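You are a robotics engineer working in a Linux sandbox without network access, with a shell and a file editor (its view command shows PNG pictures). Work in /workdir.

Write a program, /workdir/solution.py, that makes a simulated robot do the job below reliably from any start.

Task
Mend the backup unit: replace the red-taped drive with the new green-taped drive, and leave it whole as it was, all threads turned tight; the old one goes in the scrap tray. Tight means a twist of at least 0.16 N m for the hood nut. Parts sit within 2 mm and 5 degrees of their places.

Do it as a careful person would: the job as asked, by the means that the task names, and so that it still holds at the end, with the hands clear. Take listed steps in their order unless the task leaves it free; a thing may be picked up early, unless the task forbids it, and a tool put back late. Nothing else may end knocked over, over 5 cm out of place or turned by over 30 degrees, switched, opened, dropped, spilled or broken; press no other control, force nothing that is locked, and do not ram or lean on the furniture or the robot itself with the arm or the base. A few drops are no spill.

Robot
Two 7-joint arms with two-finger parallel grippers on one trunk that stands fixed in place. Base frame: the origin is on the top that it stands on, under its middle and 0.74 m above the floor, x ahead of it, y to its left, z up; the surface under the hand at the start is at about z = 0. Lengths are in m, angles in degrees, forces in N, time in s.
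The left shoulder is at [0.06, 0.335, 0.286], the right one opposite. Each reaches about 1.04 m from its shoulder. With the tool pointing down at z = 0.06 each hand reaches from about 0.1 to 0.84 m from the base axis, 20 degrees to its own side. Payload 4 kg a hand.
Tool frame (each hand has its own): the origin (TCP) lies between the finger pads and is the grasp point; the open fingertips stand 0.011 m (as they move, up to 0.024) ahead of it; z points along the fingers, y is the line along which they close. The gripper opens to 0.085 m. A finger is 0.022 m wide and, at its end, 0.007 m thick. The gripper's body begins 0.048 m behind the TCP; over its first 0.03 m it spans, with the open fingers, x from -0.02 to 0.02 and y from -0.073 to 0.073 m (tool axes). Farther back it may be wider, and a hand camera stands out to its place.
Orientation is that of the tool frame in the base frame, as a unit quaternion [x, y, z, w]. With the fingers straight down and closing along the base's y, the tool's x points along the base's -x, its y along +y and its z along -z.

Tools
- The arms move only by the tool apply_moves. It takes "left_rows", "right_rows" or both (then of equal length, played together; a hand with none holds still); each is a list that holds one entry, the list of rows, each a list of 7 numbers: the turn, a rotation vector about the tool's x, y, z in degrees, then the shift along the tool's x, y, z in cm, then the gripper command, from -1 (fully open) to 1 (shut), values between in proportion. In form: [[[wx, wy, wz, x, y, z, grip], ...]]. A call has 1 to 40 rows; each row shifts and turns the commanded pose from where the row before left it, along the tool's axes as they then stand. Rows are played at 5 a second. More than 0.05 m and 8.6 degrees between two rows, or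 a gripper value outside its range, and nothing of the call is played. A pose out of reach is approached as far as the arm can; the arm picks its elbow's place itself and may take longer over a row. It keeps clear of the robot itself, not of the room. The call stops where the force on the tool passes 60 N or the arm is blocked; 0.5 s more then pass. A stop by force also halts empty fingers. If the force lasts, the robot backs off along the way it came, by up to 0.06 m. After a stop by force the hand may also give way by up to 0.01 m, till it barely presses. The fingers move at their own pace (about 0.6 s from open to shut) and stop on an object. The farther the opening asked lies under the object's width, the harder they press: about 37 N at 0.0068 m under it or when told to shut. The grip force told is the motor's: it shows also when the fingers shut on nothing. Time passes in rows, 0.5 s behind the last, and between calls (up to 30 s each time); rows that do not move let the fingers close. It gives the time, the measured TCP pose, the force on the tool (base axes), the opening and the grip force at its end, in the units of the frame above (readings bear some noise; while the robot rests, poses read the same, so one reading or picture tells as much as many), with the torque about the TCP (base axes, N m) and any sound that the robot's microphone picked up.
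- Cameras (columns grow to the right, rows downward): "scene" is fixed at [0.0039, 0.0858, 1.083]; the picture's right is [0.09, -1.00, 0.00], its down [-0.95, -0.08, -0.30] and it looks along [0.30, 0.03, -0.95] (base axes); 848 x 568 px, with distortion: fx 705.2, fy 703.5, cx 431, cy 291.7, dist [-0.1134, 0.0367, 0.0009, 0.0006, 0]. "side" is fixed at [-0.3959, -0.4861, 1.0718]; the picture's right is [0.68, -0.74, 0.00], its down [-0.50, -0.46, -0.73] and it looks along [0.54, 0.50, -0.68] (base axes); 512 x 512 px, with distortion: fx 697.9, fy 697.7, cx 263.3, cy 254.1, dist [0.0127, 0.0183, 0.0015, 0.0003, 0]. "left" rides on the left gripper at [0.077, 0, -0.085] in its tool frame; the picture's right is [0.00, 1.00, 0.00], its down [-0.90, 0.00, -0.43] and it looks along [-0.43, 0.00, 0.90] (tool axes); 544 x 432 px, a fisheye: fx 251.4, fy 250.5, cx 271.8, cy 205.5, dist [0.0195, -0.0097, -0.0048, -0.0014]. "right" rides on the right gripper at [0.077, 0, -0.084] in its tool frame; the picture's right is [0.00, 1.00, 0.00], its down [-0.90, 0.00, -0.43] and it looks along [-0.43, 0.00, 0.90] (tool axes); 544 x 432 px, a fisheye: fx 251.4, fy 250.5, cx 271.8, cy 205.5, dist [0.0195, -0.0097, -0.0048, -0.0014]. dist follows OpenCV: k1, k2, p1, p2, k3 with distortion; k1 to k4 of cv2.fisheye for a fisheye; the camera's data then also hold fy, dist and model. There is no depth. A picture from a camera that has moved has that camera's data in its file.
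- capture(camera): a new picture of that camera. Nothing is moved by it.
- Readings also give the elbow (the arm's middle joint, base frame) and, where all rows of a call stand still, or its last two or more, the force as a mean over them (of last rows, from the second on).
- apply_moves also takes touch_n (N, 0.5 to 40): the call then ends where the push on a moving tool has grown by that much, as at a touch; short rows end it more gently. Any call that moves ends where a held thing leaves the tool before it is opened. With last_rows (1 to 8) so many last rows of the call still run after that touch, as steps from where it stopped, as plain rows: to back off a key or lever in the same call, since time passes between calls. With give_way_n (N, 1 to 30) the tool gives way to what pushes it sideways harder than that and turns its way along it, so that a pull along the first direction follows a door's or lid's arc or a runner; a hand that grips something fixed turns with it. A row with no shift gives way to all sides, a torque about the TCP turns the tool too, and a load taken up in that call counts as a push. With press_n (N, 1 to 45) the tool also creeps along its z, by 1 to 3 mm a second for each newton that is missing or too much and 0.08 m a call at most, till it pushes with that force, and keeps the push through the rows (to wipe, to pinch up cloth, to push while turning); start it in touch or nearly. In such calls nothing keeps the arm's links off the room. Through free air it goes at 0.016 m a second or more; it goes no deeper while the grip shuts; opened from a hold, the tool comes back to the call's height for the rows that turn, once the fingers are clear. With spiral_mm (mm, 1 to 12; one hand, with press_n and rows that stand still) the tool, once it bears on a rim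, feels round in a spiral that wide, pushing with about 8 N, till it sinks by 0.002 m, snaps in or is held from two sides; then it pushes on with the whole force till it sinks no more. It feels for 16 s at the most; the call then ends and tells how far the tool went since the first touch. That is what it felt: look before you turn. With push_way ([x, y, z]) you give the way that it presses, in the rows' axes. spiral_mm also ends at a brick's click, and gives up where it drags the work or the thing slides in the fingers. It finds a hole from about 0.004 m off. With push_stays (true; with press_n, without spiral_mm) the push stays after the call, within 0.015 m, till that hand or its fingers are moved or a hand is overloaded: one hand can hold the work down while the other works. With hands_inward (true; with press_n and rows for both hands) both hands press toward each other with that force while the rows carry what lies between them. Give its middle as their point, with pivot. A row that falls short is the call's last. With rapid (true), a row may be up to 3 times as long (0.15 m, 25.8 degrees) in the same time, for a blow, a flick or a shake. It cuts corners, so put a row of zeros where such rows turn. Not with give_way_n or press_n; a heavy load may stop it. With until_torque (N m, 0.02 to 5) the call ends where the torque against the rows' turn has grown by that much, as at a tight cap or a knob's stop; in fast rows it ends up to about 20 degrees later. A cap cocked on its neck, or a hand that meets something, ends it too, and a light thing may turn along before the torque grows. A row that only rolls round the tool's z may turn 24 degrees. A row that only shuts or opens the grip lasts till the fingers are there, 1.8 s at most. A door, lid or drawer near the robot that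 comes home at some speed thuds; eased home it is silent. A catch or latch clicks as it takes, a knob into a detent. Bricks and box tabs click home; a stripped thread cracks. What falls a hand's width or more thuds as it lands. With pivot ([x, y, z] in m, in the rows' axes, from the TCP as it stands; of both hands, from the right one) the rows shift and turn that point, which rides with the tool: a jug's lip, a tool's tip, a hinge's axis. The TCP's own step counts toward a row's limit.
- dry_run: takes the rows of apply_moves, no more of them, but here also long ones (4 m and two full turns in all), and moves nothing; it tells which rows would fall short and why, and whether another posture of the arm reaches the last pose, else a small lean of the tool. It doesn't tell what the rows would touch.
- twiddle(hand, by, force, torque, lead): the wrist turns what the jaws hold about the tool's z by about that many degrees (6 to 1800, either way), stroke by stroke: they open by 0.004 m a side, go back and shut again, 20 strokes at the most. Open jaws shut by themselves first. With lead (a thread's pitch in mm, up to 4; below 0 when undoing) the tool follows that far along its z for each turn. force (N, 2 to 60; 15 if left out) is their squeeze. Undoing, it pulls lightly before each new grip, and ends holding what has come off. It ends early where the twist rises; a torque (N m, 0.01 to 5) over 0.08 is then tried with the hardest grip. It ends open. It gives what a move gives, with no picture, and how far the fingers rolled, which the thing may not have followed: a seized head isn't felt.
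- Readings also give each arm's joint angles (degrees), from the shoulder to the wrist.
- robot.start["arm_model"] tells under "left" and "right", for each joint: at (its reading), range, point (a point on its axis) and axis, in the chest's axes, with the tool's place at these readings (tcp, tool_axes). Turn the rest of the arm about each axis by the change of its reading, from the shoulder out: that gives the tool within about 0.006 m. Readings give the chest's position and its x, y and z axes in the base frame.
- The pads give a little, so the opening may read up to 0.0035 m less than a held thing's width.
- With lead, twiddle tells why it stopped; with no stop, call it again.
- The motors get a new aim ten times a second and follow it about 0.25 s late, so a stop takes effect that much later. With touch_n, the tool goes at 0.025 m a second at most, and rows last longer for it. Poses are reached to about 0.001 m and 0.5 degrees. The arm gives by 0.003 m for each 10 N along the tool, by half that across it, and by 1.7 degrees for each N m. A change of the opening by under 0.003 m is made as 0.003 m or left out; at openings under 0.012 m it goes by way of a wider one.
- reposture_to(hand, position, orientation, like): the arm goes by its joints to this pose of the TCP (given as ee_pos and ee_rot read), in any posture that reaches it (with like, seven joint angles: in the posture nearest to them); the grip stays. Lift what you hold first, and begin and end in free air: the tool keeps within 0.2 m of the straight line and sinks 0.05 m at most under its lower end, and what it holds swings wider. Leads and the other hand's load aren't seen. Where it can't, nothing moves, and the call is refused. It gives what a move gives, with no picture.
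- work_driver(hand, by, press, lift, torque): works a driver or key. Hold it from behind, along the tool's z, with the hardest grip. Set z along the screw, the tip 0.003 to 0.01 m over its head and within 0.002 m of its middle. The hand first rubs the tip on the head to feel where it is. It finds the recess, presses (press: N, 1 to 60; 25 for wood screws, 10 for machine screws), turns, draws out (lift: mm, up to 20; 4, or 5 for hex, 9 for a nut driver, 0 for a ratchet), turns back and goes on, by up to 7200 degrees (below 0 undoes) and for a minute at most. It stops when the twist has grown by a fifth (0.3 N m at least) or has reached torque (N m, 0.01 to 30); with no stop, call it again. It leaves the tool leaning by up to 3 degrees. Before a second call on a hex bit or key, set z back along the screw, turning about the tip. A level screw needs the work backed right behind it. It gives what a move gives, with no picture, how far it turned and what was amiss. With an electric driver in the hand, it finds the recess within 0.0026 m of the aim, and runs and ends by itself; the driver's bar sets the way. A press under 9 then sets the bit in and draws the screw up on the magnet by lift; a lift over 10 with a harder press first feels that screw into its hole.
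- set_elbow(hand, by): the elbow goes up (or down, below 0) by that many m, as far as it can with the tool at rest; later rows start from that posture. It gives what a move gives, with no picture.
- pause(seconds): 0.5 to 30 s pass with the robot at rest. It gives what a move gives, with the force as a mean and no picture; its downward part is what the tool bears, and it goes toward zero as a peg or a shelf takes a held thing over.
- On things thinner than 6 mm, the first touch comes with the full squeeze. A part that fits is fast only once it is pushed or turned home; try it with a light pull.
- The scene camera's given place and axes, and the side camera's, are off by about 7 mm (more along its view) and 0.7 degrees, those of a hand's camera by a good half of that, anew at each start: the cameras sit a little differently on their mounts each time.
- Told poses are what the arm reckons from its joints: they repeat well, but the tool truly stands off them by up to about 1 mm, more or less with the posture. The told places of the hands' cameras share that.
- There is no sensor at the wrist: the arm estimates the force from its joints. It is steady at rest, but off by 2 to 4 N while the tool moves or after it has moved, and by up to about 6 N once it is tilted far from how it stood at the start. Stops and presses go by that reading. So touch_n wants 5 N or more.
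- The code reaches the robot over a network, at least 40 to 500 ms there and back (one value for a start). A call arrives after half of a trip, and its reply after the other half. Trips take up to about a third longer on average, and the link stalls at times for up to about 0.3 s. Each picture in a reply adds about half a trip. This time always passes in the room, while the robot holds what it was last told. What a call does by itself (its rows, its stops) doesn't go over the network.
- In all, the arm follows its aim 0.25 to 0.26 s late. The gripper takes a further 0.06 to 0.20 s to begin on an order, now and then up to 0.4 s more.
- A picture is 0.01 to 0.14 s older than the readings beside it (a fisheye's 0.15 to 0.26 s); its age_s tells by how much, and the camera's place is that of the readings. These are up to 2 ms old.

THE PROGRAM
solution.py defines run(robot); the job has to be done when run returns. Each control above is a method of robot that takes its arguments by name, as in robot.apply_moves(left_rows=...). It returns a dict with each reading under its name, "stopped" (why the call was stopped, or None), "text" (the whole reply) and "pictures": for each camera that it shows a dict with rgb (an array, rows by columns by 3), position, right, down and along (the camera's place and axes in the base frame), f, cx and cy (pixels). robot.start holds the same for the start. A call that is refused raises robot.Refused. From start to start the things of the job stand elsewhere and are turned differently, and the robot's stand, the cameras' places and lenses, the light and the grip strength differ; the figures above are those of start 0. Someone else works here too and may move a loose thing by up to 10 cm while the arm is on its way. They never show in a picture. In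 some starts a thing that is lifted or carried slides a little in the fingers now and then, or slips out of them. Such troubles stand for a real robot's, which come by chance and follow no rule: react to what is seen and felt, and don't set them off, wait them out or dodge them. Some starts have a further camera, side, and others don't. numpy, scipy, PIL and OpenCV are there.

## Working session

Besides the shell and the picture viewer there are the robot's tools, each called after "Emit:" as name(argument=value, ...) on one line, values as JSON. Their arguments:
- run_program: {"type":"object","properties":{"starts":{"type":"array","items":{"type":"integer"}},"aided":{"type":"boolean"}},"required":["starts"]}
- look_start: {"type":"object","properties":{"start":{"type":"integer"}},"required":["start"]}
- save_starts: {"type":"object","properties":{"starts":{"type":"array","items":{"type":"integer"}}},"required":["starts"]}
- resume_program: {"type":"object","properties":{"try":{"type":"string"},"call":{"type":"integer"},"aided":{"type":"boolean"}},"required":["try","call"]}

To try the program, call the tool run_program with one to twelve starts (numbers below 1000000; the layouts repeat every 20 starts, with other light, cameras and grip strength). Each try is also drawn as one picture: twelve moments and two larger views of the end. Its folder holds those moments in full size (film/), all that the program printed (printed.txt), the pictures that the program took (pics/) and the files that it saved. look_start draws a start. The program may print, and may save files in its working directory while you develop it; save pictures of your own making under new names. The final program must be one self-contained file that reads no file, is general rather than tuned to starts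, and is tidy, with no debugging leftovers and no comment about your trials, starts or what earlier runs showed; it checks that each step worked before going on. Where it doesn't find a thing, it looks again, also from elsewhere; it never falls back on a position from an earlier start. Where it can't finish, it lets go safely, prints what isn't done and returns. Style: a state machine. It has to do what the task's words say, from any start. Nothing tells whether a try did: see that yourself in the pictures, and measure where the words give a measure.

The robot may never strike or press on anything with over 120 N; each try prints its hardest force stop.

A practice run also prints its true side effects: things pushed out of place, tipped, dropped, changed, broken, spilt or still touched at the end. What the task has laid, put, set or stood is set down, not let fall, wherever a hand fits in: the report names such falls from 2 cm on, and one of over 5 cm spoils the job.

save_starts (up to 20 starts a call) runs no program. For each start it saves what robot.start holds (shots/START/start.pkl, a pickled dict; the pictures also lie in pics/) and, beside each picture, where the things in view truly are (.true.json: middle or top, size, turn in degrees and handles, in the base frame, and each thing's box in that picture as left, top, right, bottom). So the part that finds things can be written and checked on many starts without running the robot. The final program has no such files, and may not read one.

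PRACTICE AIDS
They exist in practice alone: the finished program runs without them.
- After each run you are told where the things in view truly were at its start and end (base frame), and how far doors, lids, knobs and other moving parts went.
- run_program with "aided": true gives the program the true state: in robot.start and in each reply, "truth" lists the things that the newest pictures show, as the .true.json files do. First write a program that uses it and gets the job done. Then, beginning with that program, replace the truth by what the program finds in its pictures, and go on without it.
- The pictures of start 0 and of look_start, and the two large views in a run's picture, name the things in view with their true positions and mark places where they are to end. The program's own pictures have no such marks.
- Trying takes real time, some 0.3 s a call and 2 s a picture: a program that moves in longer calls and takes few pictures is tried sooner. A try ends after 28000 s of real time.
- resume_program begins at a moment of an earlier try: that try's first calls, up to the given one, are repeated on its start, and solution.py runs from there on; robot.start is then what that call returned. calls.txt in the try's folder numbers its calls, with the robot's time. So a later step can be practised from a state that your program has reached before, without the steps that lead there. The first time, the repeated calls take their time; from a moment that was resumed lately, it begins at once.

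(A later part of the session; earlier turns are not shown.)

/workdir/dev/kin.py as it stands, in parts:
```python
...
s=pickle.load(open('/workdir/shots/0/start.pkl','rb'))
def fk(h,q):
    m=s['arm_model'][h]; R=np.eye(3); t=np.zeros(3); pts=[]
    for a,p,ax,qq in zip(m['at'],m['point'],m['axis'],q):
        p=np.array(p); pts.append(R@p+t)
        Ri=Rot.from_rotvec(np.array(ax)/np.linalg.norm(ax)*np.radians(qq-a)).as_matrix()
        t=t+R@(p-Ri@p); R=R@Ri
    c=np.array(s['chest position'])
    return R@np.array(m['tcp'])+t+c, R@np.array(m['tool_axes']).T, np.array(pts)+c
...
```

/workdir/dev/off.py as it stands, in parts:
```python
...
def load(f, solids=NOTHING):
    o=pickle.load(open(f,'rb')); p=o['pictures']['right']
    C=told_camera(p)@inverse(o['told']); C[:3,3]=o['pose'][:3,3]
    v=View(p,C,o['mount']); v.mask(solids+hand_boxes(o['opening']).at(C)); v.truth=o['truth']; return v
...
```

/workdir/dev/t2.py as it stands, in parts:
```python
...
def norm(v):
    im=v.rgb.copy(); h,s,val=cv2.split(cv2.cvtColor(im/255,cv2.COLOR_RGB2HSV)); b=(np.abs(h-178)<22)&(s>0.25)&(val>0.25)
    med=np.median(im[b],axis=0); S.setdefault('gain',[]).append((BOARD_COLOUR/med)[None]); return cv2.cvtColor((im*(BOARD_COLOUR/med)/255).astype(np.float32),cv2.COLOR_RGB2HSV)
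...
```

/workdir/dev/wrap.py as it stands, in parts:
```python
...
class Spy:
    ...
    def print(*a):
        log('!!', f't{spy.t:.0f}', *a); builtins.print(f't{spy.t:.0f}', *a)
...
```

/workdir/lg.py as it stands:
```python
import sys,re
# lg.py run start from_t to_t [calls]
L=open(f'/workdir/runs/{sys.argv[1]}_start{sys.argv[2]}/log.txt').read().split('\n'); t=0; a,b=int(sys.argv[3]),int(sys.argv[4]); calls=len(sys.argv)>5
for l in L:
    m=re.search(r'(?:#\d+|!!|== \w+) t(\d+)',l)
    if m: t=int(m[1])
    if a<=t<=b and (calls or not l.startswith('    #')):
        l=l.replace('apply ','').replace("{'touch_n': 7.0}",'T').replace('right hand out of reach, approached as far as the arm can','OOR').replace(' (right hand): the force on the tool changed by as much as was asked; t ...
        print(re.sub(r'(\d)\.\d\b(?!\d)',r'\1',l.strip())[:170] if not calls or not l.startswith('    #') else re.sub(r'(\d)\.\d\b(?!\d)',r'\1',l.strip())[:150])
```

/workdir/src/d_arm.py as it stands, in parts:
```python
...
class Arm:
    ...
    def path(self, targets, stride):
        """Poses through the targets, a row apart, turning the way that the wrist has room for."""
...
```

```bash
cd /workdir && for s in 60 61 62 66 67 69 72 73 74 75 76 78; do echo "-- $s"; grep -h '^!!' runs/021_start$s/log.txt | cut -c4-120 | awk '{t=$1; $1=""; if ($0!=p) printf "%s%s |", t, $0; p=$0} END {print ""}' | cut -c1-700; done; grep -h -o "right hand[^|]*" runs/021_*/log.txt | sed 's/[0-9.]\+/N/g' | cut -c1-200 | sort | uniq -c | sort -rn | head
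```

```text
-- 60
t768 fit new drive: DROPPED |t831 fit new drive: the arm did not get there (out of reach) |t884 Not done: fit new drive, fit bar, fit hood, fit left nut, fit right nut, check result |
-- 61
t694 remove bar: DROPPED |t763 scrap old drive: DROPPED |t793 scrap old drive: there is no way to move the red-taped drive |t846 Not done: scrap old drive, fit new drive, fit bar, fit hood, fit left nut, fit right nut, check result |
-- 62
t329 remove right nut: DROPPED |t669 remove bar: DROPPED |t732 scrap old drive: DROPPED |t821 fit new drive: DROPPED |t927 fit new drive: the green-taped drive cannot be taken the right way |t1190 Not done: fit new drive, fit bar, fit hood, fit left nut, fit right nut, check result |
-- 66
t636 remove bar: DROPPED |t718 scrap old drive: DROPPED |t789 scrap old drive: the part slipped out of the fingers |t793 recover: the arm did not get there (out of reach) |t797 Not done: scrap old drive, fit new drive, fit bar, fit hood, fit left nut, fit right nut, check result |
-- 67
t314 remove right nut: DROPPED |t603 remove left nut: DROPPED |t672 remove bar: DROPPED |t733 scrap old drive: DROPPED |t824 fit new drive: DROPPED |t1036 recover: the green-taped drive is not to be found |t1542 fit bar: DROPPED |t1614 fit hood: DROPPED |t1668 fit left nut: the fingers met something on their way to the left hood nut |t1798 The backup unit is mended. |
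-- 69
t601 remove hood: DROPPED |t657 remove hood: the arm did not get there (out of reach) |t658 recover: the arm did not get there (out of reach) |t661 Not done: remove hood, remove bar, scrap old drive, fit new drive, fit bar, fit hood, fit left nut, fit right nu |
-- 72
t333 remove right nut: DROPPED |t354 remove right nut: there is no way to move the right hood nut |t379 Not done: remove right nut, remove left nut, remove hood, remove bar, scrap old drive, fit new drive, fit bar, f |
-- 73
t324 remove right nut: DROPPED |t602 remove left nut: DROPPED |t637 remove hood: DROPPED |t696 remove bar: DROPPED |t831 fit new drive: DROPPED |t884 fit new drive: the arm did not get there (out of reach) |t922 fit new drive: the fingers did not meet the top of the drive |t925 Not done: fit new drive, fit bar, fit hood, fit left nut, fit right nut, check result |
-- 74
t314 remove right nut: DROPPED |t611 remove hood: DROPPED |t755 fit new drive: DROPPED |t781 fit new drive: the arm did not get there (out of reach) |t784 recover: the arm did not get there (out of reach) |t788 Not done: fit new drive, fit bar, fit hood, fit left nut, fit right nut, check result |
-- 75
t587 remove left nut: the part slipped out of the fingers |t1027 remove left nut: the left hood nut does not come off |t1105 remove hood: DROPPED |t1146 remove bar: DROPPED |t1222 scrap old drive: DROPPED |t1274 fit new drive: DROPPED |t1406 recover: the green-taped drive is not to be found |t1495 fit new drive: there is no way to move the green-taped drive |t1512 Not done: fit new drive, fit bar, fit hood, fit left nut, fit right nut, check result |
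-- 76
t299 remove right nut: DROPPED |t573 remove left nut: DROPPED |t613 remove hood: DROPPED |t693 remove bar: DROPPED |t739 remove bar: there is no way to move the retaining bar |t823 Not done: remove bar, scrap old drive, fit new drive, fit bar, fit hood, fit left nut, fit right nut, check resu |
-- 78
t616 remove hood: DROPPED |t708 scrap old drive: DROPPED |t752 scrap old drive: the part slipped out of the fingers |t753 recover: the part slipped out of the fingers |t837 fit new drive: DROPPED |t970 fit new drive: the arm did not get there (out of reach) |t1017 Not done: fit new drive, fit bar, fit hood, fit left nut, fit right nut, check result |
     67 right hand): the force on the tool changed by as much as was asked; the commanded pose now lies on the row's line, as far along as the tool got
     12 right hand out of reach, approached as far as the arm can: row N
      7 right hand out of reach, approached as far as the arm can: row N (row N: joint N at its end (N is at the shoulder); short by N m and N degrees)
      6 right hand): the force on the tool changed by as much as was asked; the commanded pose now lies on the row's line, as far along as the tool got 
      4 right hand): the held thing left the tool; the commanded pose is now the measured one
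      4 right hand out of reach, approached as far as the arm can: row N (row N: the arm would meet the robot's body; short by N m and N degrees)
      2 right hand out of reach, approached as far as the arm can: row N (row N: the arm would meet the other arm; short by N m and N degrees)
      1 right hand): it sank and bears again, or is held from two sides; the commanded pose is now the measured one
```

```bash
cd /workdir && python3 lg.py 021 62 380 760 | head -90
```

```text
gauge p33 q=0.86 in hand (-0 0 -27 h-0 l0) (289 166 142 h-101 l0) err=(-0 0 -0) true yaw 78 tilt 0
gauge p34 q=0.84 in hand (-0 0 -26 h0 l0) (356 232 38 h90 l0) err=(-0 0 -0) true yaw -91 tilt 0
find p36 left hood nut q=0.97 (357 232 7 h90 l0) err=(0 0 -0) true yaw -91 tilt 0
== REMOVE_HOOD t616 #115
find p38 hood q=0.88 (289 100 86 h90 l0) err=(0 0 0) true yaw -90 tilt 0
take hood 0 (290 100 161 h90 l179)
there p39 hood q=0.91 True (289 100 86 h90 l0) err=(0 0 0) true yaw -90 tilt 0
gauge p40 q=0.74 in hand (-0 -0 -74 h0 l0) (290 100 86 h90 l0) err=(0 0 0) true yaw -90 tilt 0
gauge p41 q=0.74 in hand (-0 0 -74 h0 l0) (413 97 39 h90 l0) err=(-0 0 1) true yaw -90 tilt 0
find p43 hood q=0.70 (414 97 8 h90 l0) err=(0 0 -0) true yaw -90 tilt 0
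== REMOVE_BAR t646 #136
find p45 retaining bar q=0.97 (289 100 120 h90 l0) err=(-0 0 0) true yaw -90 tilt 0
take retaining bar 0 (289 100 145 h90 l180)
there p46 retaining bar q=0.98 True (289 100 120 h90 l0) err=(-0 0 0) true yaw -90 tilt 0
gauge p47 q=0.87 in hand (0 0 -25 h0 l0) (289 100 120 h90 l0) err=(-0 0 0) true yaw -90 tilt 1
DROP retaining bar (301 280 62 h90 l179)
!! t669 remove bar: DROPPED
== RECOVER t669 #151
SEARCH p47 retaining bar q=0.87
cands p48 [((301 279 8 h90 l0), 1), ((301 279 8 h90 l0), 1), ((303 279 20 h90 l90), 0)]
cands p50 [((302 279 8 h90 l0), 0.99), ((302 279 8 h90 l0), 0.99), ((302 279 8 h90 l0), 0.99)]
searched p50 retaining bar (302 279 8 h90 l0) err=(0 0 0) true yaw -90 tilt 0
== REMOVE_BAR t682 #158
find p52 retaining bar q=1.00 (301 279 7 h90 l0) err=(-0 0 -0) true yaw -90 tilt 0
== SCRAP_OLD_DRIVE t688 #162
find p54 scrap tray q=0.95 (324 -184 7 h-89 l0) err=(-0 0 -1) true yaw -90 tilt 0
unit (289 100 0 h90 l0) q=0.88
SEARCH p56 red q=0.88
cands p57 [((289 85 19 h90 l0), 0.92), ((289 85 20 h90 l0), 0.92), ((293 81 16 h90 l2), 0.82)]
cands p59 [((289 85 20 h90 l0), 0.91), ((289 85 20 h90 l0), 0.91), ((289 85 20 h90 l0), 0)]
searched p59 red (289 85 20 h90 l0) err=(-0 0 -0) true yaw -90 tilt 0
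take red 0 (289 85 107 h90 l179)
there p60 red q=0.73 True (289 85 20 h90 l0) err=(-0 0 -0) true yaw -90 tilt 0
gauge p61 q=0.71 in hand (-1 0 -87 h0 l0) (290 84 19 h90 l0) err=(0 -0 -0) true yaw -90 tilt 0
DROP red (289 85 229 h89 l179)
!! t732 scrap old drive: DROPPED
== RECOVER t732 #184
SEARCH p61 red q=0.71
cands p62 [((279 85 77 h89 l12), 0.73), ((298 86 86 h91 l0), 0), ((313 67 28 h92 l5), 0.65)]
cands p64 [((285 85 73 h89 l9), 0.82), ((291 85 72 h90 l6), 0.81), ((303 84 85 h88 l0), 0.47)]
searched p64 red (285 85 73 h89 l9) err=(-1 0 -0) true yaw -90 tilt 8
== SCRAP_OLD_DRIVE t744 #191
find p66 scrap tray q=0.95 (324 -183 6 h-89 l0) err=(-0 1 -1) true yaw -90 tilt 0
find p68 red q=0.62 (285 86 73 h89 l9) err=(-1 1 -0) true yaw -90 tilt 8
take red 0 (299 84 159 h89 l170)
```

```bash
cd /workdir && python3 lg.py 021 62 815 990 | cut -c1-150; echo ------; python3 lg.py 021 78 735 775 c | cut -c1-150
```

```text
DROP green (290 85 257 h90 l179)
!! t821 fit new drive: DROPPED
== RECOVER t821 #238
SEARCH p80 green q=0.75
cands p81 [((457 -74 26 h-139 l90), 0.68), ((423 -38 11 h-133 l91), 0.56), ((457 -85 13 h155 l90), 0.56)]
cands p83 [((459 -77 20 h-127 l87), 0.66), ((459 -77 21 h-128 l87), 0.64), ((458 -76 13 h135 l90), 0.51)]
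searched p83 green (459 -77 20 h-127 l87) err=(1 -0 1) true yaw 44 tilt 90
== FIT_NEW_DRIVE t834 #245
find p85 green q=0.72 (459 -77 21 h-127 l87) err=(1 -0 1) true yaw 44 tilt 90
take green 7 (422 -44 35 h-45 l164)
there p86 green q=0.71 True (459 -77 21 h-127 l87) err=(1 -0 1) true yaw 44 tilt 90
gauge p87 q=0.67 in hand (50 0 -11 h-173 l91) (459 -77 22 h-133 l89) err=(1 -0 1) true yaw 44 tilt 90
gauge p88 q=0.62 in hand (49 0 -11 h-169 l91) (438 298 42 h46 l89) err=(0 1 0) true yaw 139 tilt 91
find p90 green q=0.65 (437 299 12 h95 l89) err=(-0 1 0) true yaw 65 tilt 90
take green 7 (437 249 25 h90 l179)
there p91 green q=0.66 True (437 299 12 h95 l89) err=(-0 1 0) true yaw 65 tilt 90
gauge p92 q=0.54 in hand (49 -0 -12 h9 l89) (437 298 12 h80 l89) err=(0 1 0) true yaw -100 tilt 90
gauge p93 q=0.61 in hand (49 -0 -12 h42 l89) (437 299 42 h-126 l90) err=(0 1 0) true yaw 78 tilt 91
find p95 green q=0.77 (437 299 12 h90 l89) err=(0 1 0) true yaw 65 tilt 90
take green 7 (437 250 25 h90 l179)
there p96 green q=0.67 True (437 299 12 h90 l89) err=(0 1 0) true yaw 65 tilt 90
gauge p97 q=0.52 in hand (50 -0 -12 h5 l89) (437 299 12 h93 l89) err=(0 1 0) true yaw -179 tilt 90
gauge p98 q=0.65 in hand (50 -0 -12 h40 l89) (437 300 43 h-127 l90) err=(0 2 0) true yaw 84 tilt 91
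find p100 green q=0.72 (437 299 12 h94 l89) err=(-0 1 0) true yaw 65 tilt 90
!! t927 fit new drive: the green cannot be taken the right way
== RECOVER t927 #304
== FIT_NEW_DRIVE t930 #305
find p102 green q=0.73 (436 299 12 h93 l89) err=(-0 1 0) true yaw 65 tilt 90
take green 7 (437 249 25 h90 l179)
there p103 green q=0.66 True (436 299 12 h93 l89) err=(-0 1 0) true yaw 65 tilt 90
gauge p104 q=0.56 in hand (51 -0 -13 h-0 l88) (437 301 11 h87 l87) err=(-0 3 0) true yaw 4 tilt 90
gauge p105 q=0.51 in hand (52 -0 -13 h7 l88) (437 300 43 h108 l89) err=(0 4 1) true yaw 87 tilt 92
find p107 green q=0.62 (436 297 12 h96 l89) err=(-0 2 -0) true yaw 65 tilt 90
take green 7 (436 247 25 h90 l179)
there p108 green q=0.61 True (436 297 12 h96 l89) err=(-0 2 -0) true yaw 65 tilt 90
gauge p109 q=0.51 in hand (51 -0 -13 h-0 l88) (436 298 11 h94 l88) err=(-0 4 0) true yaw 22 tilt 90
gauge p110 q=0.52 in hand (52 0 -13 h5 l87) (436 299 41 h110 l89) err=(-0 4 0) true yaw 93 tilt 92
find p112 green q=0.69 (437 296 12 h98 l89) err=(-0 1 -0) true yaw 64 tilt 90
take green 7 (437 246 25 h90 l179)
------
#206 t736  p=(239 -4 139) w=84/0 F=(0 -3 1) j7=-9
find p68 red q=0.86 (194 36 6 h-9 l90) err=(-0 -0 -3) true yaw -180 tilt 93
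take red 12 (145 -13 18 h44 l179)
#208 t741  p=(144 -13 63) w=85/0 F=(-1 -1 2) j7=-74
there p69 red q=0.83 True (194 36 6 h-9 l90) err=(-0 -0 -3) true yaw -180 tilt 93
#210 t744 T p=(145 -14 18) w=84/0 F=(-0 -1 1) j7=-81
#211 t745  p=(145 -13 18) w=84/0 F=(-1 -1 -1) j7=-82
#212 t746  p=(145 -13 18) w=84/0 F=(-0 -1 -1) j7=-82
#213 t747  p=(145 -13 18) w=84/0 F=(0 -1 0) j7=-82
#214 t748  p=(145 -13 18) w=84/0 F=(1 -2 -0) j7=-81
#215 t749  p=(145 -13 18) w=70/44 F=(1 -2 0) j7=-81
gauge p70 q=0.61 in hand (69 -0 -12 h-98 l90) (195 35 7 h-9 l90) err=(-0 -0 -2) true yaw -175 tilt 93
#217 t751  p=(145 -12 33) w=70/0 F=(-0 -2 -1) j7=-79
#218 t752  p=(145 -12 37) w=0/35 F=(2 -3 8) j7=-79 stopped in row 1 (right hand): the held thing left the tool; the commanded pose is now the measured
!! t752 scrap old drive: the part slipped out of the fingers
== RECOVER t752 #218
#219 t753  p=(144 -12 61) w=0/37 F=(-0 -2 -0) j7=-74 stopped in row 3 (right hand): the held thing left the tool; the commanded pose is now the measur
!! t753 recover: the part slipped out of the fingers
== RECOVER t753 #219 [red]
#220 t754  p=(143 -13 105) w=0/36 F=(2 -1 0) j7=-67
SEARCH p70 red q=0.61
#221 t758  p=(175 -43 299) w=84/0 F=(2 -1 1) j7=11
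cands p71 [((194 38 5 h-63 l90), 0.93), ((194 38 5 h-67 l90), 0.93), ((194 39 15 h11 l94), 0.83)]
#223 t763  p=(206 5 159) w=84/0 F=(-0 -2 -0) j7=-89
#225 t768  p=(241 -24 160) w=84/0 F=(1 -2 1) j7=-6
cands p73 [((193 38 5 h5 l90), 0), ((193 38 5 h6 l90), 0), ((193 38 5 h5 l90), 0)]
searched p73 red (193 38 5 h5 l90) err=(-1 -0 -3) true yaw -180 tilt 93
== SCRAP_OLD_DRIVE t768 #226
#227 t772  p=(286 -187 120) w=84/0 F=(1 -3 -0) j7=12
#229 t774  p=(287 -97 119) w=84/0 F=(1 -6 2) j7=0
find p75 scrap tray q=0.95 (287 -92 6 h-171 l0) err=(-0 -0 -1) true yaw 9 tilt 0
```

```bash
cd /workdir && python3 lg.py 021 66 715 800 | cut -c1-150;  python3 lg.py 021 66 785 800 c | cut -c1-190; echo -----; python3 lg.py 021 74 750 790 c | cut -c1-190 | tail -14
```

```text
DROP red (260 -44 249 h-21 l166)
!! t718 scrap old drive: DROPPED
== RECOVER t718 #205
SEARCH p65 red q=0.77
cands p66 [((129 -295 4 h-130 l89), 0.71), ((129 -295 4 h-131 l89), 0.71), ((132 -286 14 h-169 l87), 0.65)]
cands p68 [((132 -289 8 h-97 l85), 0), ((132 -289 8 h-98 l85), 0), ((130 -291 5 h-104 l89), 0.52)]
searched p68 red (132 -289 8 h-97 l85) err=(-0 -0 3) true yaw 90 tilt 86
== SCRAP_OLD_DRIVE t733 #212
find p70 scrap tray q=0.89 (273 -134 7 h-90 l0) err=(-1 0 -1) true yaw -90 tilt 0
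find p72 red q=0.63 (132 -289 8 h-96 l85) err=(-0 -0 2) true yaw 90 tilt 86
find p74 red q=0.73 (132 -289 7 h-94 l85) err=(-0 -0 1) true yaw 90 tilt 86
take red 3 (197 -224 30 h49 l139)
there p75 red q=0.64 True (132 -289 7 h-94 l85) err=(-0 -0 1) true yaw 90 tilt 86
gauge p76 q=0.00 in hand (-55 -0 -77 h180 l45) (132 -289 7 h-93 l85)
gauge p77 q=0.82 in hand (-59 -0 -80 h179 l45) (363 247 31 h-90 l1) err=(-0 -2 -1) true yaw 90 tilt 1
find p79 red q=0.82 (364 252 8 h-90 l0) err=(-0 -0 0) true yaw 90 tilt 0
take red 0 (364 252 95 h89 l180)
there p80 red q=0.76 True (364 252 8 h-90 l0) err=(-0 -0 0) true yaw 90 tilt 0
gauge p81 q=0.73 in hand (-0 0 -87 h-179 l0) (364 252 8 h-90 l0) err=(-0 -0 0) true yaw 90 tilt 0
!! t789 scrap old drive: the part slipped out of the fingers
== RECOVER t789 #252
SEARCH p81 red q=0.73
!! t793 recover: the arm did not get there (out of reach)
== RECOVER t793 #255 [red]
!! t794 recover: the arm did not get there (out of reach)
== RECOVER t794 #256 [red]
!! t794 recover: the arm did not get there (out of reach)
!! t797 Not done: scrap old drive, fit new drive, fit bar, fit hood, fit left nut, fit right nut, check result

#251 t786  p=(364 252 109) w=70/44 F=(-1 0 -2) j7=28
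#252 t789  p=(363 276 140) w=0/36 F=(-3 -4 18) j7=90 stopped in row 12 (right hand): the held thing left the tool; the commanded pose is now the measu
!! t789 scrap old drive: the part slipped out of the fingers
== RECOVER t789 #252
#253 t790  p=(363 273 171) w=0/36 F=(-1 -1 -0) j7=90
#254 t791  p=(363 274 186) w=0/36 F=(-1 -1 -2) j7=91
SEARCH p81 red q=0.73
#255 t793  p=(363 275 271) w=84/0 F=(-1 -2 1) j7=94 OOR: row 3 (row 3: joint 4 at its end; short by 0.029 m and 0 degrees)
!! t793 recover: the arm did not get there (out of reach)
== RECOVER t793 #255 [red]
#256 t794  p=(363 273 275) w=84/0 F=(-0 -0 0) j7=94 OOR: row 1 (row 1: joint 4 at its end; short by 0.011 m and 0 degrees)
!! t794 recover: the arm did not get there (out of reach)
== RECOVER t794 #256 [red]
#257 t794  p=(362 273 279) w=84/0 F=(0 0 -1) j7=94 OOR: row 1 (row 1: joint 4 at its end; short by 0.007 m and 0 degrees)
!! t794 recover: the arm did not get there (out of reach)
#258 t795  p=(363 273 279) w=84/0 F=(0 0 -1) j7=94
#259 t797  p=(338 226 299) w=84/0 F=(-1 -2 -2) j7=92
!! t797 Not done: scrap old drive, fit new drive, fit bar, fit hood, fit left nut, fit right nut, check result

-----
!! t781 fit new drive: the arm did not get there (out of reach)
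== RECOVER t781 #224
#225 t784  p=(93 -59 322) w=84/0 F=(-0 1 -1) j7=-125 OOR: row 2 (row 2: the arm would meet the robots body; short by 0.015 m and 0 degrees)
!! t784 recover: the arm did not get there (out of reach)
== RECOVER t784 #225
#226 t786  p=(93 -59 322) w=84/0 F=(-0 1 -1) j7=-125 OOR: row 1 (row 1: the arm would meet the robots body; short by 0.015 m and 0 degrees)
!! t786 recover: the arm did not get there (out of reach)
== RECOVER t786 #226
#227 t786  p=(93 -59 322) w=84/0 F=(-1 1 -1) j7=-125 OOR: row 1 (row 1: the arm would meet the robots body; short by 0.011 m and 0 degrees)
!! t786 recover: the arm did not get there (out of reach)
#228 t787  p=(93 -59 322) w=84/0 F=(-0 1 -1) j7=-125
#229 t788  p=(93 -59 322) w=84/0 F=(-0 1 -1) j7=-125
!! t788 Not done: fit new drive, fit bar, fit hood, fit left nut, fit right nut, check result
```

```bash
cd /workdir && python3 lg.py 021 75 325 1060 c | cut -c1-175 | grep -v "^#.* t[0-9]*  p=" | head -50; echo; grep -c "out of reach" runs/019_*/log.txt | tr '\n' ' '
```

```text
#70 t327 T p=(389 -7 45) w=22/40 F=(1 0 0) j7=16
#71 t329 T p=(389 -8 35) w=22/39 F=(0 -1 1) j7=15 stopped in row 6 TOUCH on the rows line, as far along as the tool got
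find p28 right hood nut q=0.97 (389 -7 7 h90 l0) err=(0 -0 -0) true yaw -93 tilt 0
== REMOVE_LEFT_NUT t336 #77
find p30 left hood nut q=0.96 (240 165 132 h90 l0) err=(0 -0 -0) true yaw -90 tilt 0
#83 t346 T p=(240 166 159) w=36/0 F=(0 -0 1) j7=-1
#88 t412 twidd {by: -720, force: 37, torque: 0, lead: -0} p=(240 165 160) w=34/0 F=(1 -1 1) j7=164 fingers rolled: -720
#93 t486 twidd {by: -720, force: 37, torque: 0, lead: -0} p=(240 166 162) w=34/0 F=(-1 1 -0) j7=166 fingers rolled: -720
#96 t558 twidd {by: -720, force: 37, torque: 0, lead: -0} p=(240 165 165) w=34/0 F=(0 0 -1) j7=166 fingers rolled: -720
#101 t582 twidd {by: -720, force: 37, torque: 0, lead: -0} p=(240 166 169) w=22/39 F=(0 -0 -1) j7=167 fingers rolled: -180 | stopped: it has come off 
gauge p31 q=0.84 in hand (-0 0 -26 h-0 l0) (240 166 142 h-89 l0) err=(0 0 -0) true yaw 89 tilt 0
!! t587 remove left nut: the part slipped out of the fingers
== RECOVER t587 #105
SEARCH p31 left hood nut q=0.84
cands p32 [((239 165 133 h45 l0), 0.96), ((239 165 133 h44 l0), 0.96), ((239 165 149 h141 l180), 0.94)]
cands p34 [((240 166 137 h45 l0), 0.85), ((240 166 138 h-150 l0), 0.85), ((239 165 133 h-150 l0), 0)]
searched p34 left hood nut (240 166 137 h45 l0) err=(0 0 -0) true yaw 83 tilt 0
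== REMOVE_LEFT_NUT t603 #112
find p36 left hood nut q=0.96 (240 166 137 h45 l0) err=(0 0 -0) true yaw 83 tilt 0
#118 t613 T p=(240 166 164) w=35/0 F=(-0 0 1) j7=8
#124 t692 twidd {by: -720, force: 37, torque: 0, lead: -0} p=(239 167 165) w=33/0 F=(1 0 -0) j7=166 fingers rolled: -720
#127 t758 twidd {by: -720, force: 37, torque: 0, lead: -0} p=(239 165 165) w=34/0 F=(1 -1 0) j7=165 fingers rolled: -540
#130 t824 twidd {by: -720, force: 37, torque: 0, lead: -0} p=(239 166 165) w=34/0 F=(-0 0 0) j7=165 fingers rolled: -540
#135 t892 twidd {by: -720, force: 37, torque: 0, lead: -0} p=(239 166 165) w=34/0 F=(0 -0 0) j7=164 fingers rolled: -540
#140 t958 twidd {by: -720, force: 37, torque: 0, lead: -0} p=(239 166 164) w=34/0 F=(-0 -1 -1) j7=164 fingers rolled: -540
#145 t1027 twidd {by: -720, force: 37, torque: 0, lead: -0} p=(240 167 166) w=34/0 F=(-0 0 0) j7=163 fingers rolled: -540
!! t1027 remove left nut: the left hood nut does not come off
== RECOVER t1027 #145
== REMOVE_LEFT_NUT t1028 #146
find p38 left hood nut q=0.96 (239 166 137 h90 l0) err=(-0 0 -0) true yaw 86 tilt 0
#152 t1042 T p=(240 166 163) w=36/0 F=(1 -0 0) j7=9
#160 t1059 twidd {by: -720, force: 37, torque: 0, lead: -0} p=(239 166 169) w=22/39 F=(1 0 -0) j7=165 fingers rolled: -180 | stopped: it has come off 
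gauge p39 q=0.80 in hand (-0 0 -24 h-0 l0) (239 166 144 h-90 l0) err=(0 0 -0) true yaw -131 tilt 0

runs/019_start40/log.txt:1 runs/019_start41/log.txt:1 runs/019_start42/log.txt:1 runs/019_start43/log.txt:2 runs/019_start45/log.txt:2 runs/019_start47/log.txt:1 runs/019_start48/log.txt:1 runs/019_start50/log.txt:1 runs/019_start51/log.txt:1 runs/019_start53/log.txt:1 runs/019_start54/log.txt:4 runs/019_start58/log.txt:1 
```

```bash
cd /workdir && python3 lg.py 021 67 1640 1760 c | cut -c1-150 | grep -v "^#.* t[0-9]*  p=" | head -40; grep "  unit" runs/021_start67/log.txt | tail -1; echo ----; python3 lg.py 021 69 595 660 | cut -c1-170
```

```text
gauge p250 q=0.69 in hand (0 -0 -74 h0 l0) (417 -3 7 h90 l0) err=(0 0 -0) true yaw -90 tilt 0
gauge p251 q=0.89 in hand (0 -0 -74 h0 l0) (289 -0 166 h90 l0) err=(-0 -0 0) true yaw -90 tilt 1
#650 t1648 T p=(290 -0 178) w=15/24 F=(-1 3 3) j7=-6
#652 t1652 T p=(290 -0 160) w=15/24 F=(0 0 0) j7=-8 stopped in row 9 TOUCH on the rows line, as far along as the tool got
gauge p252 q=0.78 in hand (0 0 -74 h0 l0) (290 0 86 h89 l0) err=(0 0 0) true yaw -90 tilt 0
find p254 hood q=0.83 (290 -0 85 h89 l0) err=(0 -0 -0) true yaw -90 tilt 0
== FIT_LEFT_NUT t1658 #659
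find p256 left hood nut q=0.97 (237 131 7 h45 l0) err=(0 0 -0) true yaw -96 tilt 0
take left hood nut 0 (237 131 34 h105 l180)
there p257 left hood nut q=0.90 True (237 131 7 h45 l0) err=(0 0 -0) true yaw -96 tilt 0
#666 t1668 T p=(238 130 49) w=35/0 F=(-2 2 2) j7=-8 stopped in row 9 TOUCH on the rows line, as far along as the tool got
!! t1668 fit left nut: the fingers met something on their way to the left hood nut
== RECOVER t1668 #666
== FIT_LEFT_NUT t1670 #667
find p259 left hood nut q=0.97 (237 131 7 h45 l0) err=(0 0 -0) true yaw -96 tilt 0
take left hood nut 0 (237 131 34 h105 l180)
there p260 left hood nut q=0.88 True (237 131 7 h45 l0) err=(0 0 -0) true yaw -96 tilt 0
#674 t1680 T p=(238 131 49) w=36/0 F=(-1 1 1) j7=-8 stopped in row 8 TOUCH on the rows line, as far along as the tool got
!! t1680 fit left nut: the fingers met something on their way to the left hood nut
== RECOVER t1680 #674
== FIT_LEFT_NUT t1681 #675
find p262 left hood nut q=0.97 (237 131 7 h45 l0) err=(0 -0 -0) true yaw -96 tilt 0
take left hood nut 0 (237 131 34 h105 l179)
there p263 left hood nut q=0.89 True (237 131 7 h45 l0) err=(0 -0 -0) true yaw -96 tilt 0
#682 t1691 T p=(238 130 49) w=36/0 F=(0 2 1) j7=-7 stopped in row 8 TOUCH on the rows line, as far along as the tool got
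!! t1691 fit left nut: the fingers met something on their way to the left hood nut
== RECOVER t1691 #682
== FIT_LEFT_NUT t1692 #683
find p265 left hood nut q=0.96 (237 131 7 h45 l0) err=(0 0 -0) true yaw -96 tilt 0
take left hood nut 0 (237 131 34 h105 l179)
there p266 left hood nut q=0.89 True (237 131 7 h45 l0) err=(0 0 -0) true yaw -96 tilt 0
#690 t1702 T p=(237 131 34) w=35/0 F=(-1 1 2) j7=-8
gauge p267 q=0.66 in hand (-0 0 -26 h-0 l0) (237 130 7 h105 l0) err=(-0 -0 -0) true yaw -97 tilt 1
gauge p268 q=0.85 in hand (-0 0 -26 h0 l0) (290 66 165 h90 l0) err=(0 -0 -0) true yaw -112 tilt 2
#697 t1710 T p=(290 66 174) w=20/24 F=(-0 0 0) j7=-5
#702 t1716 T p=(289 66 164) w=20/24 F=(-1 2 3) j7=-6 stopped in row 6 TOUCH on the rows line, as far along as the tool got
gauge p269 q=0.84 in hand (-0 0 -26 h0 l0) (289 65 137 h89 l0) err=(-0 -0 -0) true yaw -112 tilt 0
find p271 left hood nut q=0.96 (290 65 137 h89 l0) err=(0 -0 -0) true yaw -112 tilt 0
#711 t1727 T p=(290 66 161) w=36/0 F=(-1 1 1) j7=-6
find p273 left hood nut q=0.96 (290 66 137 h90 l0) err=(-0 0 -0) true yaw -112 tilt 0
  unit (290.2 -0.1 0.0 h90.1 l0.0) q=0.84
----
gauge p37 q=0.74 in hand (0 -0 -74 h0 l0) (288 100 86 h90 l0) err=(0 0 0) true yaw -90 tilt 0
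DROP hood (414 95 235 h89 l179)
!! t601 remove hood: DROPPED
== RECOVER t601 #121
SEARCH p37 hood q=0.74
cands p38 [((320 83 20 h-90 l0), 0.35), ((343 98 86 h90 l0), 0.34), ((343 98 86 h90 l0), 0.34)]
cands p40 [((309 91 19 h-89 l0), 0.24), ((309 91 19 h-89 l0), 0.24), ((310 109 8 h-89 l0), 0)]
cands p42 [((311 101 98 h-89 l27), 0.68), ((315 101 97 h90 l24), 0), ((330 102 85 h90 l0), 0.24)]
searched p42 hood (311 101 98 h-89 l27) err=(-0 -0 -0) true yaw -90 tilt 29
== REMOVE_HOOD t621 #132
find p44 hood q=0.83 (311 100 99 h-90 l28) err=(-0 -0 -0) true yaw -90 tilt 29
take hood 1 (331 100 168 h179 l163)
there p45 hood q=0.76 True (311 100 99 h-90 l28) err=(-0 -0 -0) true yaw -90 tilt 29
gauge p46 q=0.71 in hand (39 0 -60 h-89 l45) (311 100 99 h90 l28) err=(-0 -0 0) true yaw -90 tilt 29
gauge p47 q=0.89 in hand (40 0 -60 h-89 l45) (388 421 83 h0 l90) err=(-0 0 -0) true yaw -180 tilt 90
SEARCH p49 hood q=0.00
!! t657 remove hood: the arm did not get there (out of reach)
== RECOVER t657 #154 [hood]
!! t658 recover: the arm did not get there (out of reach)
== RECOVER t658 #155 [hood]
!! t658 recover: the arm did not get there (out of reach)
== RECOVER t658 #156 [hood]
!! t659 recover: the arm did not get there (out of reach)
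```

```bash
cd /workdir && grep -h "out of reach" runs/019_start{40,43,54}/log.txt | cut -c1-260; python3 - <<'E'
import json,glob
f=sorted(glob.glob('shots/0/pics/*scene*.true.json'))[0]
d=json.load(open(f))
for t in (d if isinstance(d,list) else d.get('things',d)): print({k:v for k,v in t.items() if k not in('box',)})
E
python3 lg.py 021 61 755 800 | cut -c1-170; grep -h "  unit" runs/019_start4*/log.txt | tr '\n' ' ' | cut -c1-900
```

```text
    #7 t11 set_e {'by': 0.3} p=(358.2 196.7 319.4) w=85.3 F=(-0 -2 -2) j7=34 right hand out of reach, approached as far as the arm can: row 1
    #7 t13 set_e {'by': 0.3} p=(380.2 109.4 320.1) w=85.2 F=(-1 -0 2) j7=35 right hand out of reach, approached as far as the arm can: row 1
    #235 t841 apply  p=(291.2 290.7 299.3) w=85.2 F=(1 -0 1) j7=-59 right hand out of reach, approached as far as the arm can: row 11 (row 11: joint 4 at its end (1 is at the shoulder); short by 0.004 m and 4.0 degrees)
    #7 t10 set_e {'by': 0.3} p=(309.5 79.6 320.3) w=85.0 F=(-0 1 -1) j7=25 right hand out of reach, approached as far as the arm can: row 1
    #171 t660 apply  p=(280.4 -240.3 120.5) w=85.0 F=(1 3 -1) j7=-130 right hand out of reach, approached as far as the arm can: row 14 (row 14: joint 4 at its end (1 is at the shoulder); short by 0.003 m and 3.0 degrees)
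    #172 t661 apply  p=(282.9 -244.8 121.6) w=85.0 F=(-1 2 -2) j7=-116 right hand out of reach, approached as far as the arm can: row 2 (row 2: joint 4 at its end (1 is at the shoulder); short by 0.007 m and 7.0 degrees)
!! t661 scrap old drive: the arm did not get there (out of reach)
{'name': 'black hood', 'centre': [0.29, 0.15, 0.123], 'size': [0.156, 0.092, 0.074], 'yaw': -90.0, 'tilt': 0, 'foot_top_z': [0.086, 0.16]}
{'name': 'green-taped drive', 'centre': [0.325, 0.0, 0.058], 'size': [0.01, 0.07, 0.1], 'yaw': -90.0, 'tilt': 0, 'foot_top_z': [0.008, 0.108]}
{'name': 'hood nut', 'centre': [0.29, 0.216, 0.141], 'size': [0.023, 0.023, 0.016], 'yaw': -90.0, 'tilt': 0, 'foot_top_z': [0.133, 0.149]}
{'name': 'hood nut', 'centre': [0.29, 0.084, 0.141], 'size': [0.023, 0.023, 0.016], 'yaw': -90.0, 'tilt': 0, 'foot_top_z': [0.133, 0.149]}
{'name': 'scrap', 'top': [0.325, -0.135, 0.012], 'size': [0.154, 0.119], 'yaw': -90.0}
{'name': 'rumpled work t-shirt', 'centre': [0.592, -0.057, 0.044], 'corners': [[0.502, 0.014, 0.003], [0.528, -0.205, 0.007], [0.677, -0.158, 0.002], [0.655, 0.019, 0.061]], 'top_z': 0.144, 'own_corners': [[0.498, -0.065, 0.003], [0.602, -0.039, 0.002], [0.511, -0.186, 0.012], [0.523, 0.002, 0.001]], 'lies_open': 0.12, 'neck': [0.702, -0.089, 0.005]}
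{'name': 'drive leaflet', 'centre': [0.624, 0.362, 0.133], 'size': [0.42, 0.193, 0.265], 'yaw': -93.0, 'tilt': 0, 'foot_top_z': [0.0, 0.265]}
{'name': 'backup unit case', 'centre': [0.29, 0.15, 0.077], 'size': [0.156, 0.092, 0.137], 'yaw': -90.0, 'tilt': 0, 'foot_top_z': [0.008, 0.145]}
{'name': 'teal work board', 'centre': [0.345, 0.15, 0.019], 'size': [0.76, 0.28, 0.038], 'yaw': -90.0, 'tilt': 0, 'foot_top_z': [0.0, 0.038]}
{'name': 'scrap tray', 'centre': [0.325, -0.135, 0.026], 'size': [0.16, 0.125, 0.035], 'yaw': -90.0, 'tilt': 0, 'foot_top_z': [0.008, 0.043]}
gauge p59 q=0.72 in hand (1 -0 -88 h-0 l1) (290 185 141 h90 l1) err=(0 0 -0) true yaw -90 tilt 0
DROP red (324 -61 248 h90 l157)
!! t763 scrap old drive: DROPPED
== RECOVER t763 #195
SEARCH p59 red q=0.72
cands p60 [((311 11 22 h-87 l102), 0.66), ((312 11 16 h73 l90), 0.64), ((312 11 16 h76 l90), 0.64)]
cands p62 [((309 8 53 h-88 l111), 0), ((284 9 46 h10 l90), 0.45), ((282 8 46 h14 l89), 0.37)]
searched p62 red (309 8 53 h-88 l111) err=(1 1 0) true yaw 90 tilt 112
== SCRAP_OLD_DRIVE t777 #202
find p64 scrap tray q=0.78 (324 -83 6 h90 l0) err=(-0 1 -1) true yaw -90 tilt 0
find p66 red q=0.80 (310 9 53 h-89 l111) err=(0 1 0) true yaw 90 tilt 112
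find p68 red q=0.88 (309 9 53 h-89 l111) err=(0 1 0) true yaw 90 tilt 112
!! t793 scrap old drive: there is no way to move the red
== RECOVER t793 #214
== SCRAP_OLD_DRIVE t795 #215
find p70 scrap tray q=0.75 (324 -83 6 h90 l0) err=(-0 2 -2) true yaw -90 tilt 0
  unit (289.9 149.9 0.0 h90.0 l0.0)   unit (290.1 149.6 0.0 h89.9 l0.0) q=0.80   unit (290.0 149.7 0.0 h89.9 l0.0) q=0.83   unit (289.1 200.0 0.0 h90.1 l0.0)   unit (289.0 200.2 0.0 h90.0 l0.0) q=0.83   unit (289.4 200.2 0.0 h90.0 l0.0) q=0.84   unit (290.2 100.1 0.0 h90.1 l0.0)   unit (289.7 99.9 0.0 h90.1 l0.0) q=0.85   unit (290.2 100.0 0.0 h90.0 l0.0) q=0.84   unit (290.3 100.7 0.0 h90.4 l0.0)   unit (290.4 100.6 0.0 h90.5 l0.0) q=0.80   unit (290.6 100.7 0.0 h90.5 l0.0) q=0.83   unit (290.3 100.4 0.0 h90.4 l0.0) q=0.85   unit (289.9 99.9 0.0 h90.2 l0.0)   unit (289.7 99.7 0.0 h90.1 l0.0) q=0.83   unit (290.0 99.8 0.0 h90.1 l0.0) q=0.85   unit (290.3 0.2 0.0 h90.0 l0.0)   unit (289.9 0.4 0.0 h90.1 l0.0) q=0.83   unit (290.2 0.1 0.0 h90.2 l0.0) q=0.82   unit (290.4 99.8 0.0 h90.2 l0.0)   unit (290.6 99.8 0.0 h90.1 l0.0) q=0.85   unit (290.7 99.5 0.0 h90.2 l0.0) q=0.84 
```

```bash
cd /workdir && python3 - <<'E'
import sys; sys.path.insert(0,'dev')
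from kin import *
np.set_printoptions(precision=3,suppress=True,linewidth=150)
for q in ([33.8,33.9,-18.9,145,10.4,60,131.4],[0,10,0,145,0,30,0],[0,10,60,145,-60,30,0],[0,10,-60,145,60,30,0],[30,60,0,2,0,90,0],[30,60,0,20,0,90,0]):
    p,R,pts=fk('right',np.array(q,float)); w=p-0.31*R[:,2]
    print(q,'wrist dist %.3f'%np.linalg.norm(w-[.06,-.335,.286]),pts[1],pts[5]-w)
print(s['arm_model']['right']['range'])
E
grep -B3 -A3 "#171 " runs/019_start54/log.txt | cut -c1-200; diff <(sed -n 1,40p src_018/d_arm.py) <(sed -n 1,40p src/d_arm.py) | head -40
```

```text
[33.8, 33.9, -18.9, 145, 10.4, 60, 131.4] wrist dist 0.245 [ 0.063 -0.334  0.286] [-0. -0. -0.]
[0, 10, 0, 145, 0, 30, 0] wrist dist 0.244 [ 0.06  -0.335  0.286] [-0. -0. -0.]
[0, 10, 60, 145, -60, 30, 0] wrist dist 0.248 [ 0.06  -0.335  0.286] [ 0.     0.    -0.001]
[0, 10, -60, 145, 60, 30, 0] wrist dist 0.239 [ 0.06  -0.335  0.286] [ 0.  0. -0.]
[30, 60, 0, 2, 0, 90, 0] wrist dist 0.737 [ 0.063 -0.335  0.286] [ 0.  0. -0.]
[30, 60, 0, 20, 0, 90, 0] wrist dist 0.727 [ 0.063 -0.335  0.286] [ 0. -0. -0.]
[[-175.0, 175.0], [-126.0, 126.0], [-175.0, 175.0], [2.0, 145.0], [-175.0, 175.0], [-117.0, 117.0], [-175.0, 175.0]]
    #168 t652 apply  p=(274.0 -200.6 34.3) w=69.8 F=(1 1 2) j7=-157 [([0.274, -0.229, 0.021], 89.0, 85)]
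    #169 t654 apply  p=(274.1 -200.3 34.1) w=79.2 F=(1 2 -1) j7=-157 [([0.274, -0.228, 0.017], -85.0, 90)]
    #170 t655 apply  p=(274.1 -183.4 76.1) w=79.2 F=(0 2 -3) j7=-154 [([0.274, -0.228, 0.017], -85.0, 90)]
    #171 t660 apply  p=(280.4 -240.3 120.5) w=85.0 F=(1 3 -1) j7=-130 right hand out of reach, approached as far as the arm can: row 14 (row 14: joint 4 at its end (1 is at the shoulder); short by 0.0
    #172 t661 apply  p=(282.9 -244.8 121.6) w=85.0 F=(-1 2 -2) j7=-116 right hand out of reach, approached as far as the arm can: row 2 (row 2: joint 4 at its end (1 is at the shoulder); short by 0.00
!! t661 scrap old drive: the arm did not get there (out of reach)
== RECOVER t661 #172 
7a8
> NEAREST, FARTHEST = 0.26, 0.71  # of the wrist from the shoulder
15a17,20
> def stretch(tool):
>     return np.linalg.norm(from_shoulder(tool))
> 
> 
23c28
<     return (lean(tool) > 118 and 0.26 + spare < np.linalg.norm(from_shoulder(tool)) < 0.71 - spare
---
>     return (lean(tool) > 118 and NEAREST + spare < stretch(tool) < FARTHEST - spare
31c36
<     span = np.clip(np.linalg.norm(way), 0.27, 0.70)
---
>     span = np.clip(stretch(tool), NEAREST + 0.01, FARTHEST - 0.01)
36,40d40
< class Arm:
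<     """One arm with its gripper and camera, moved by poses instead of rows."""
< 
<     def __init__(self, robot, side):
<         self.robot, self.side = robot, side
```

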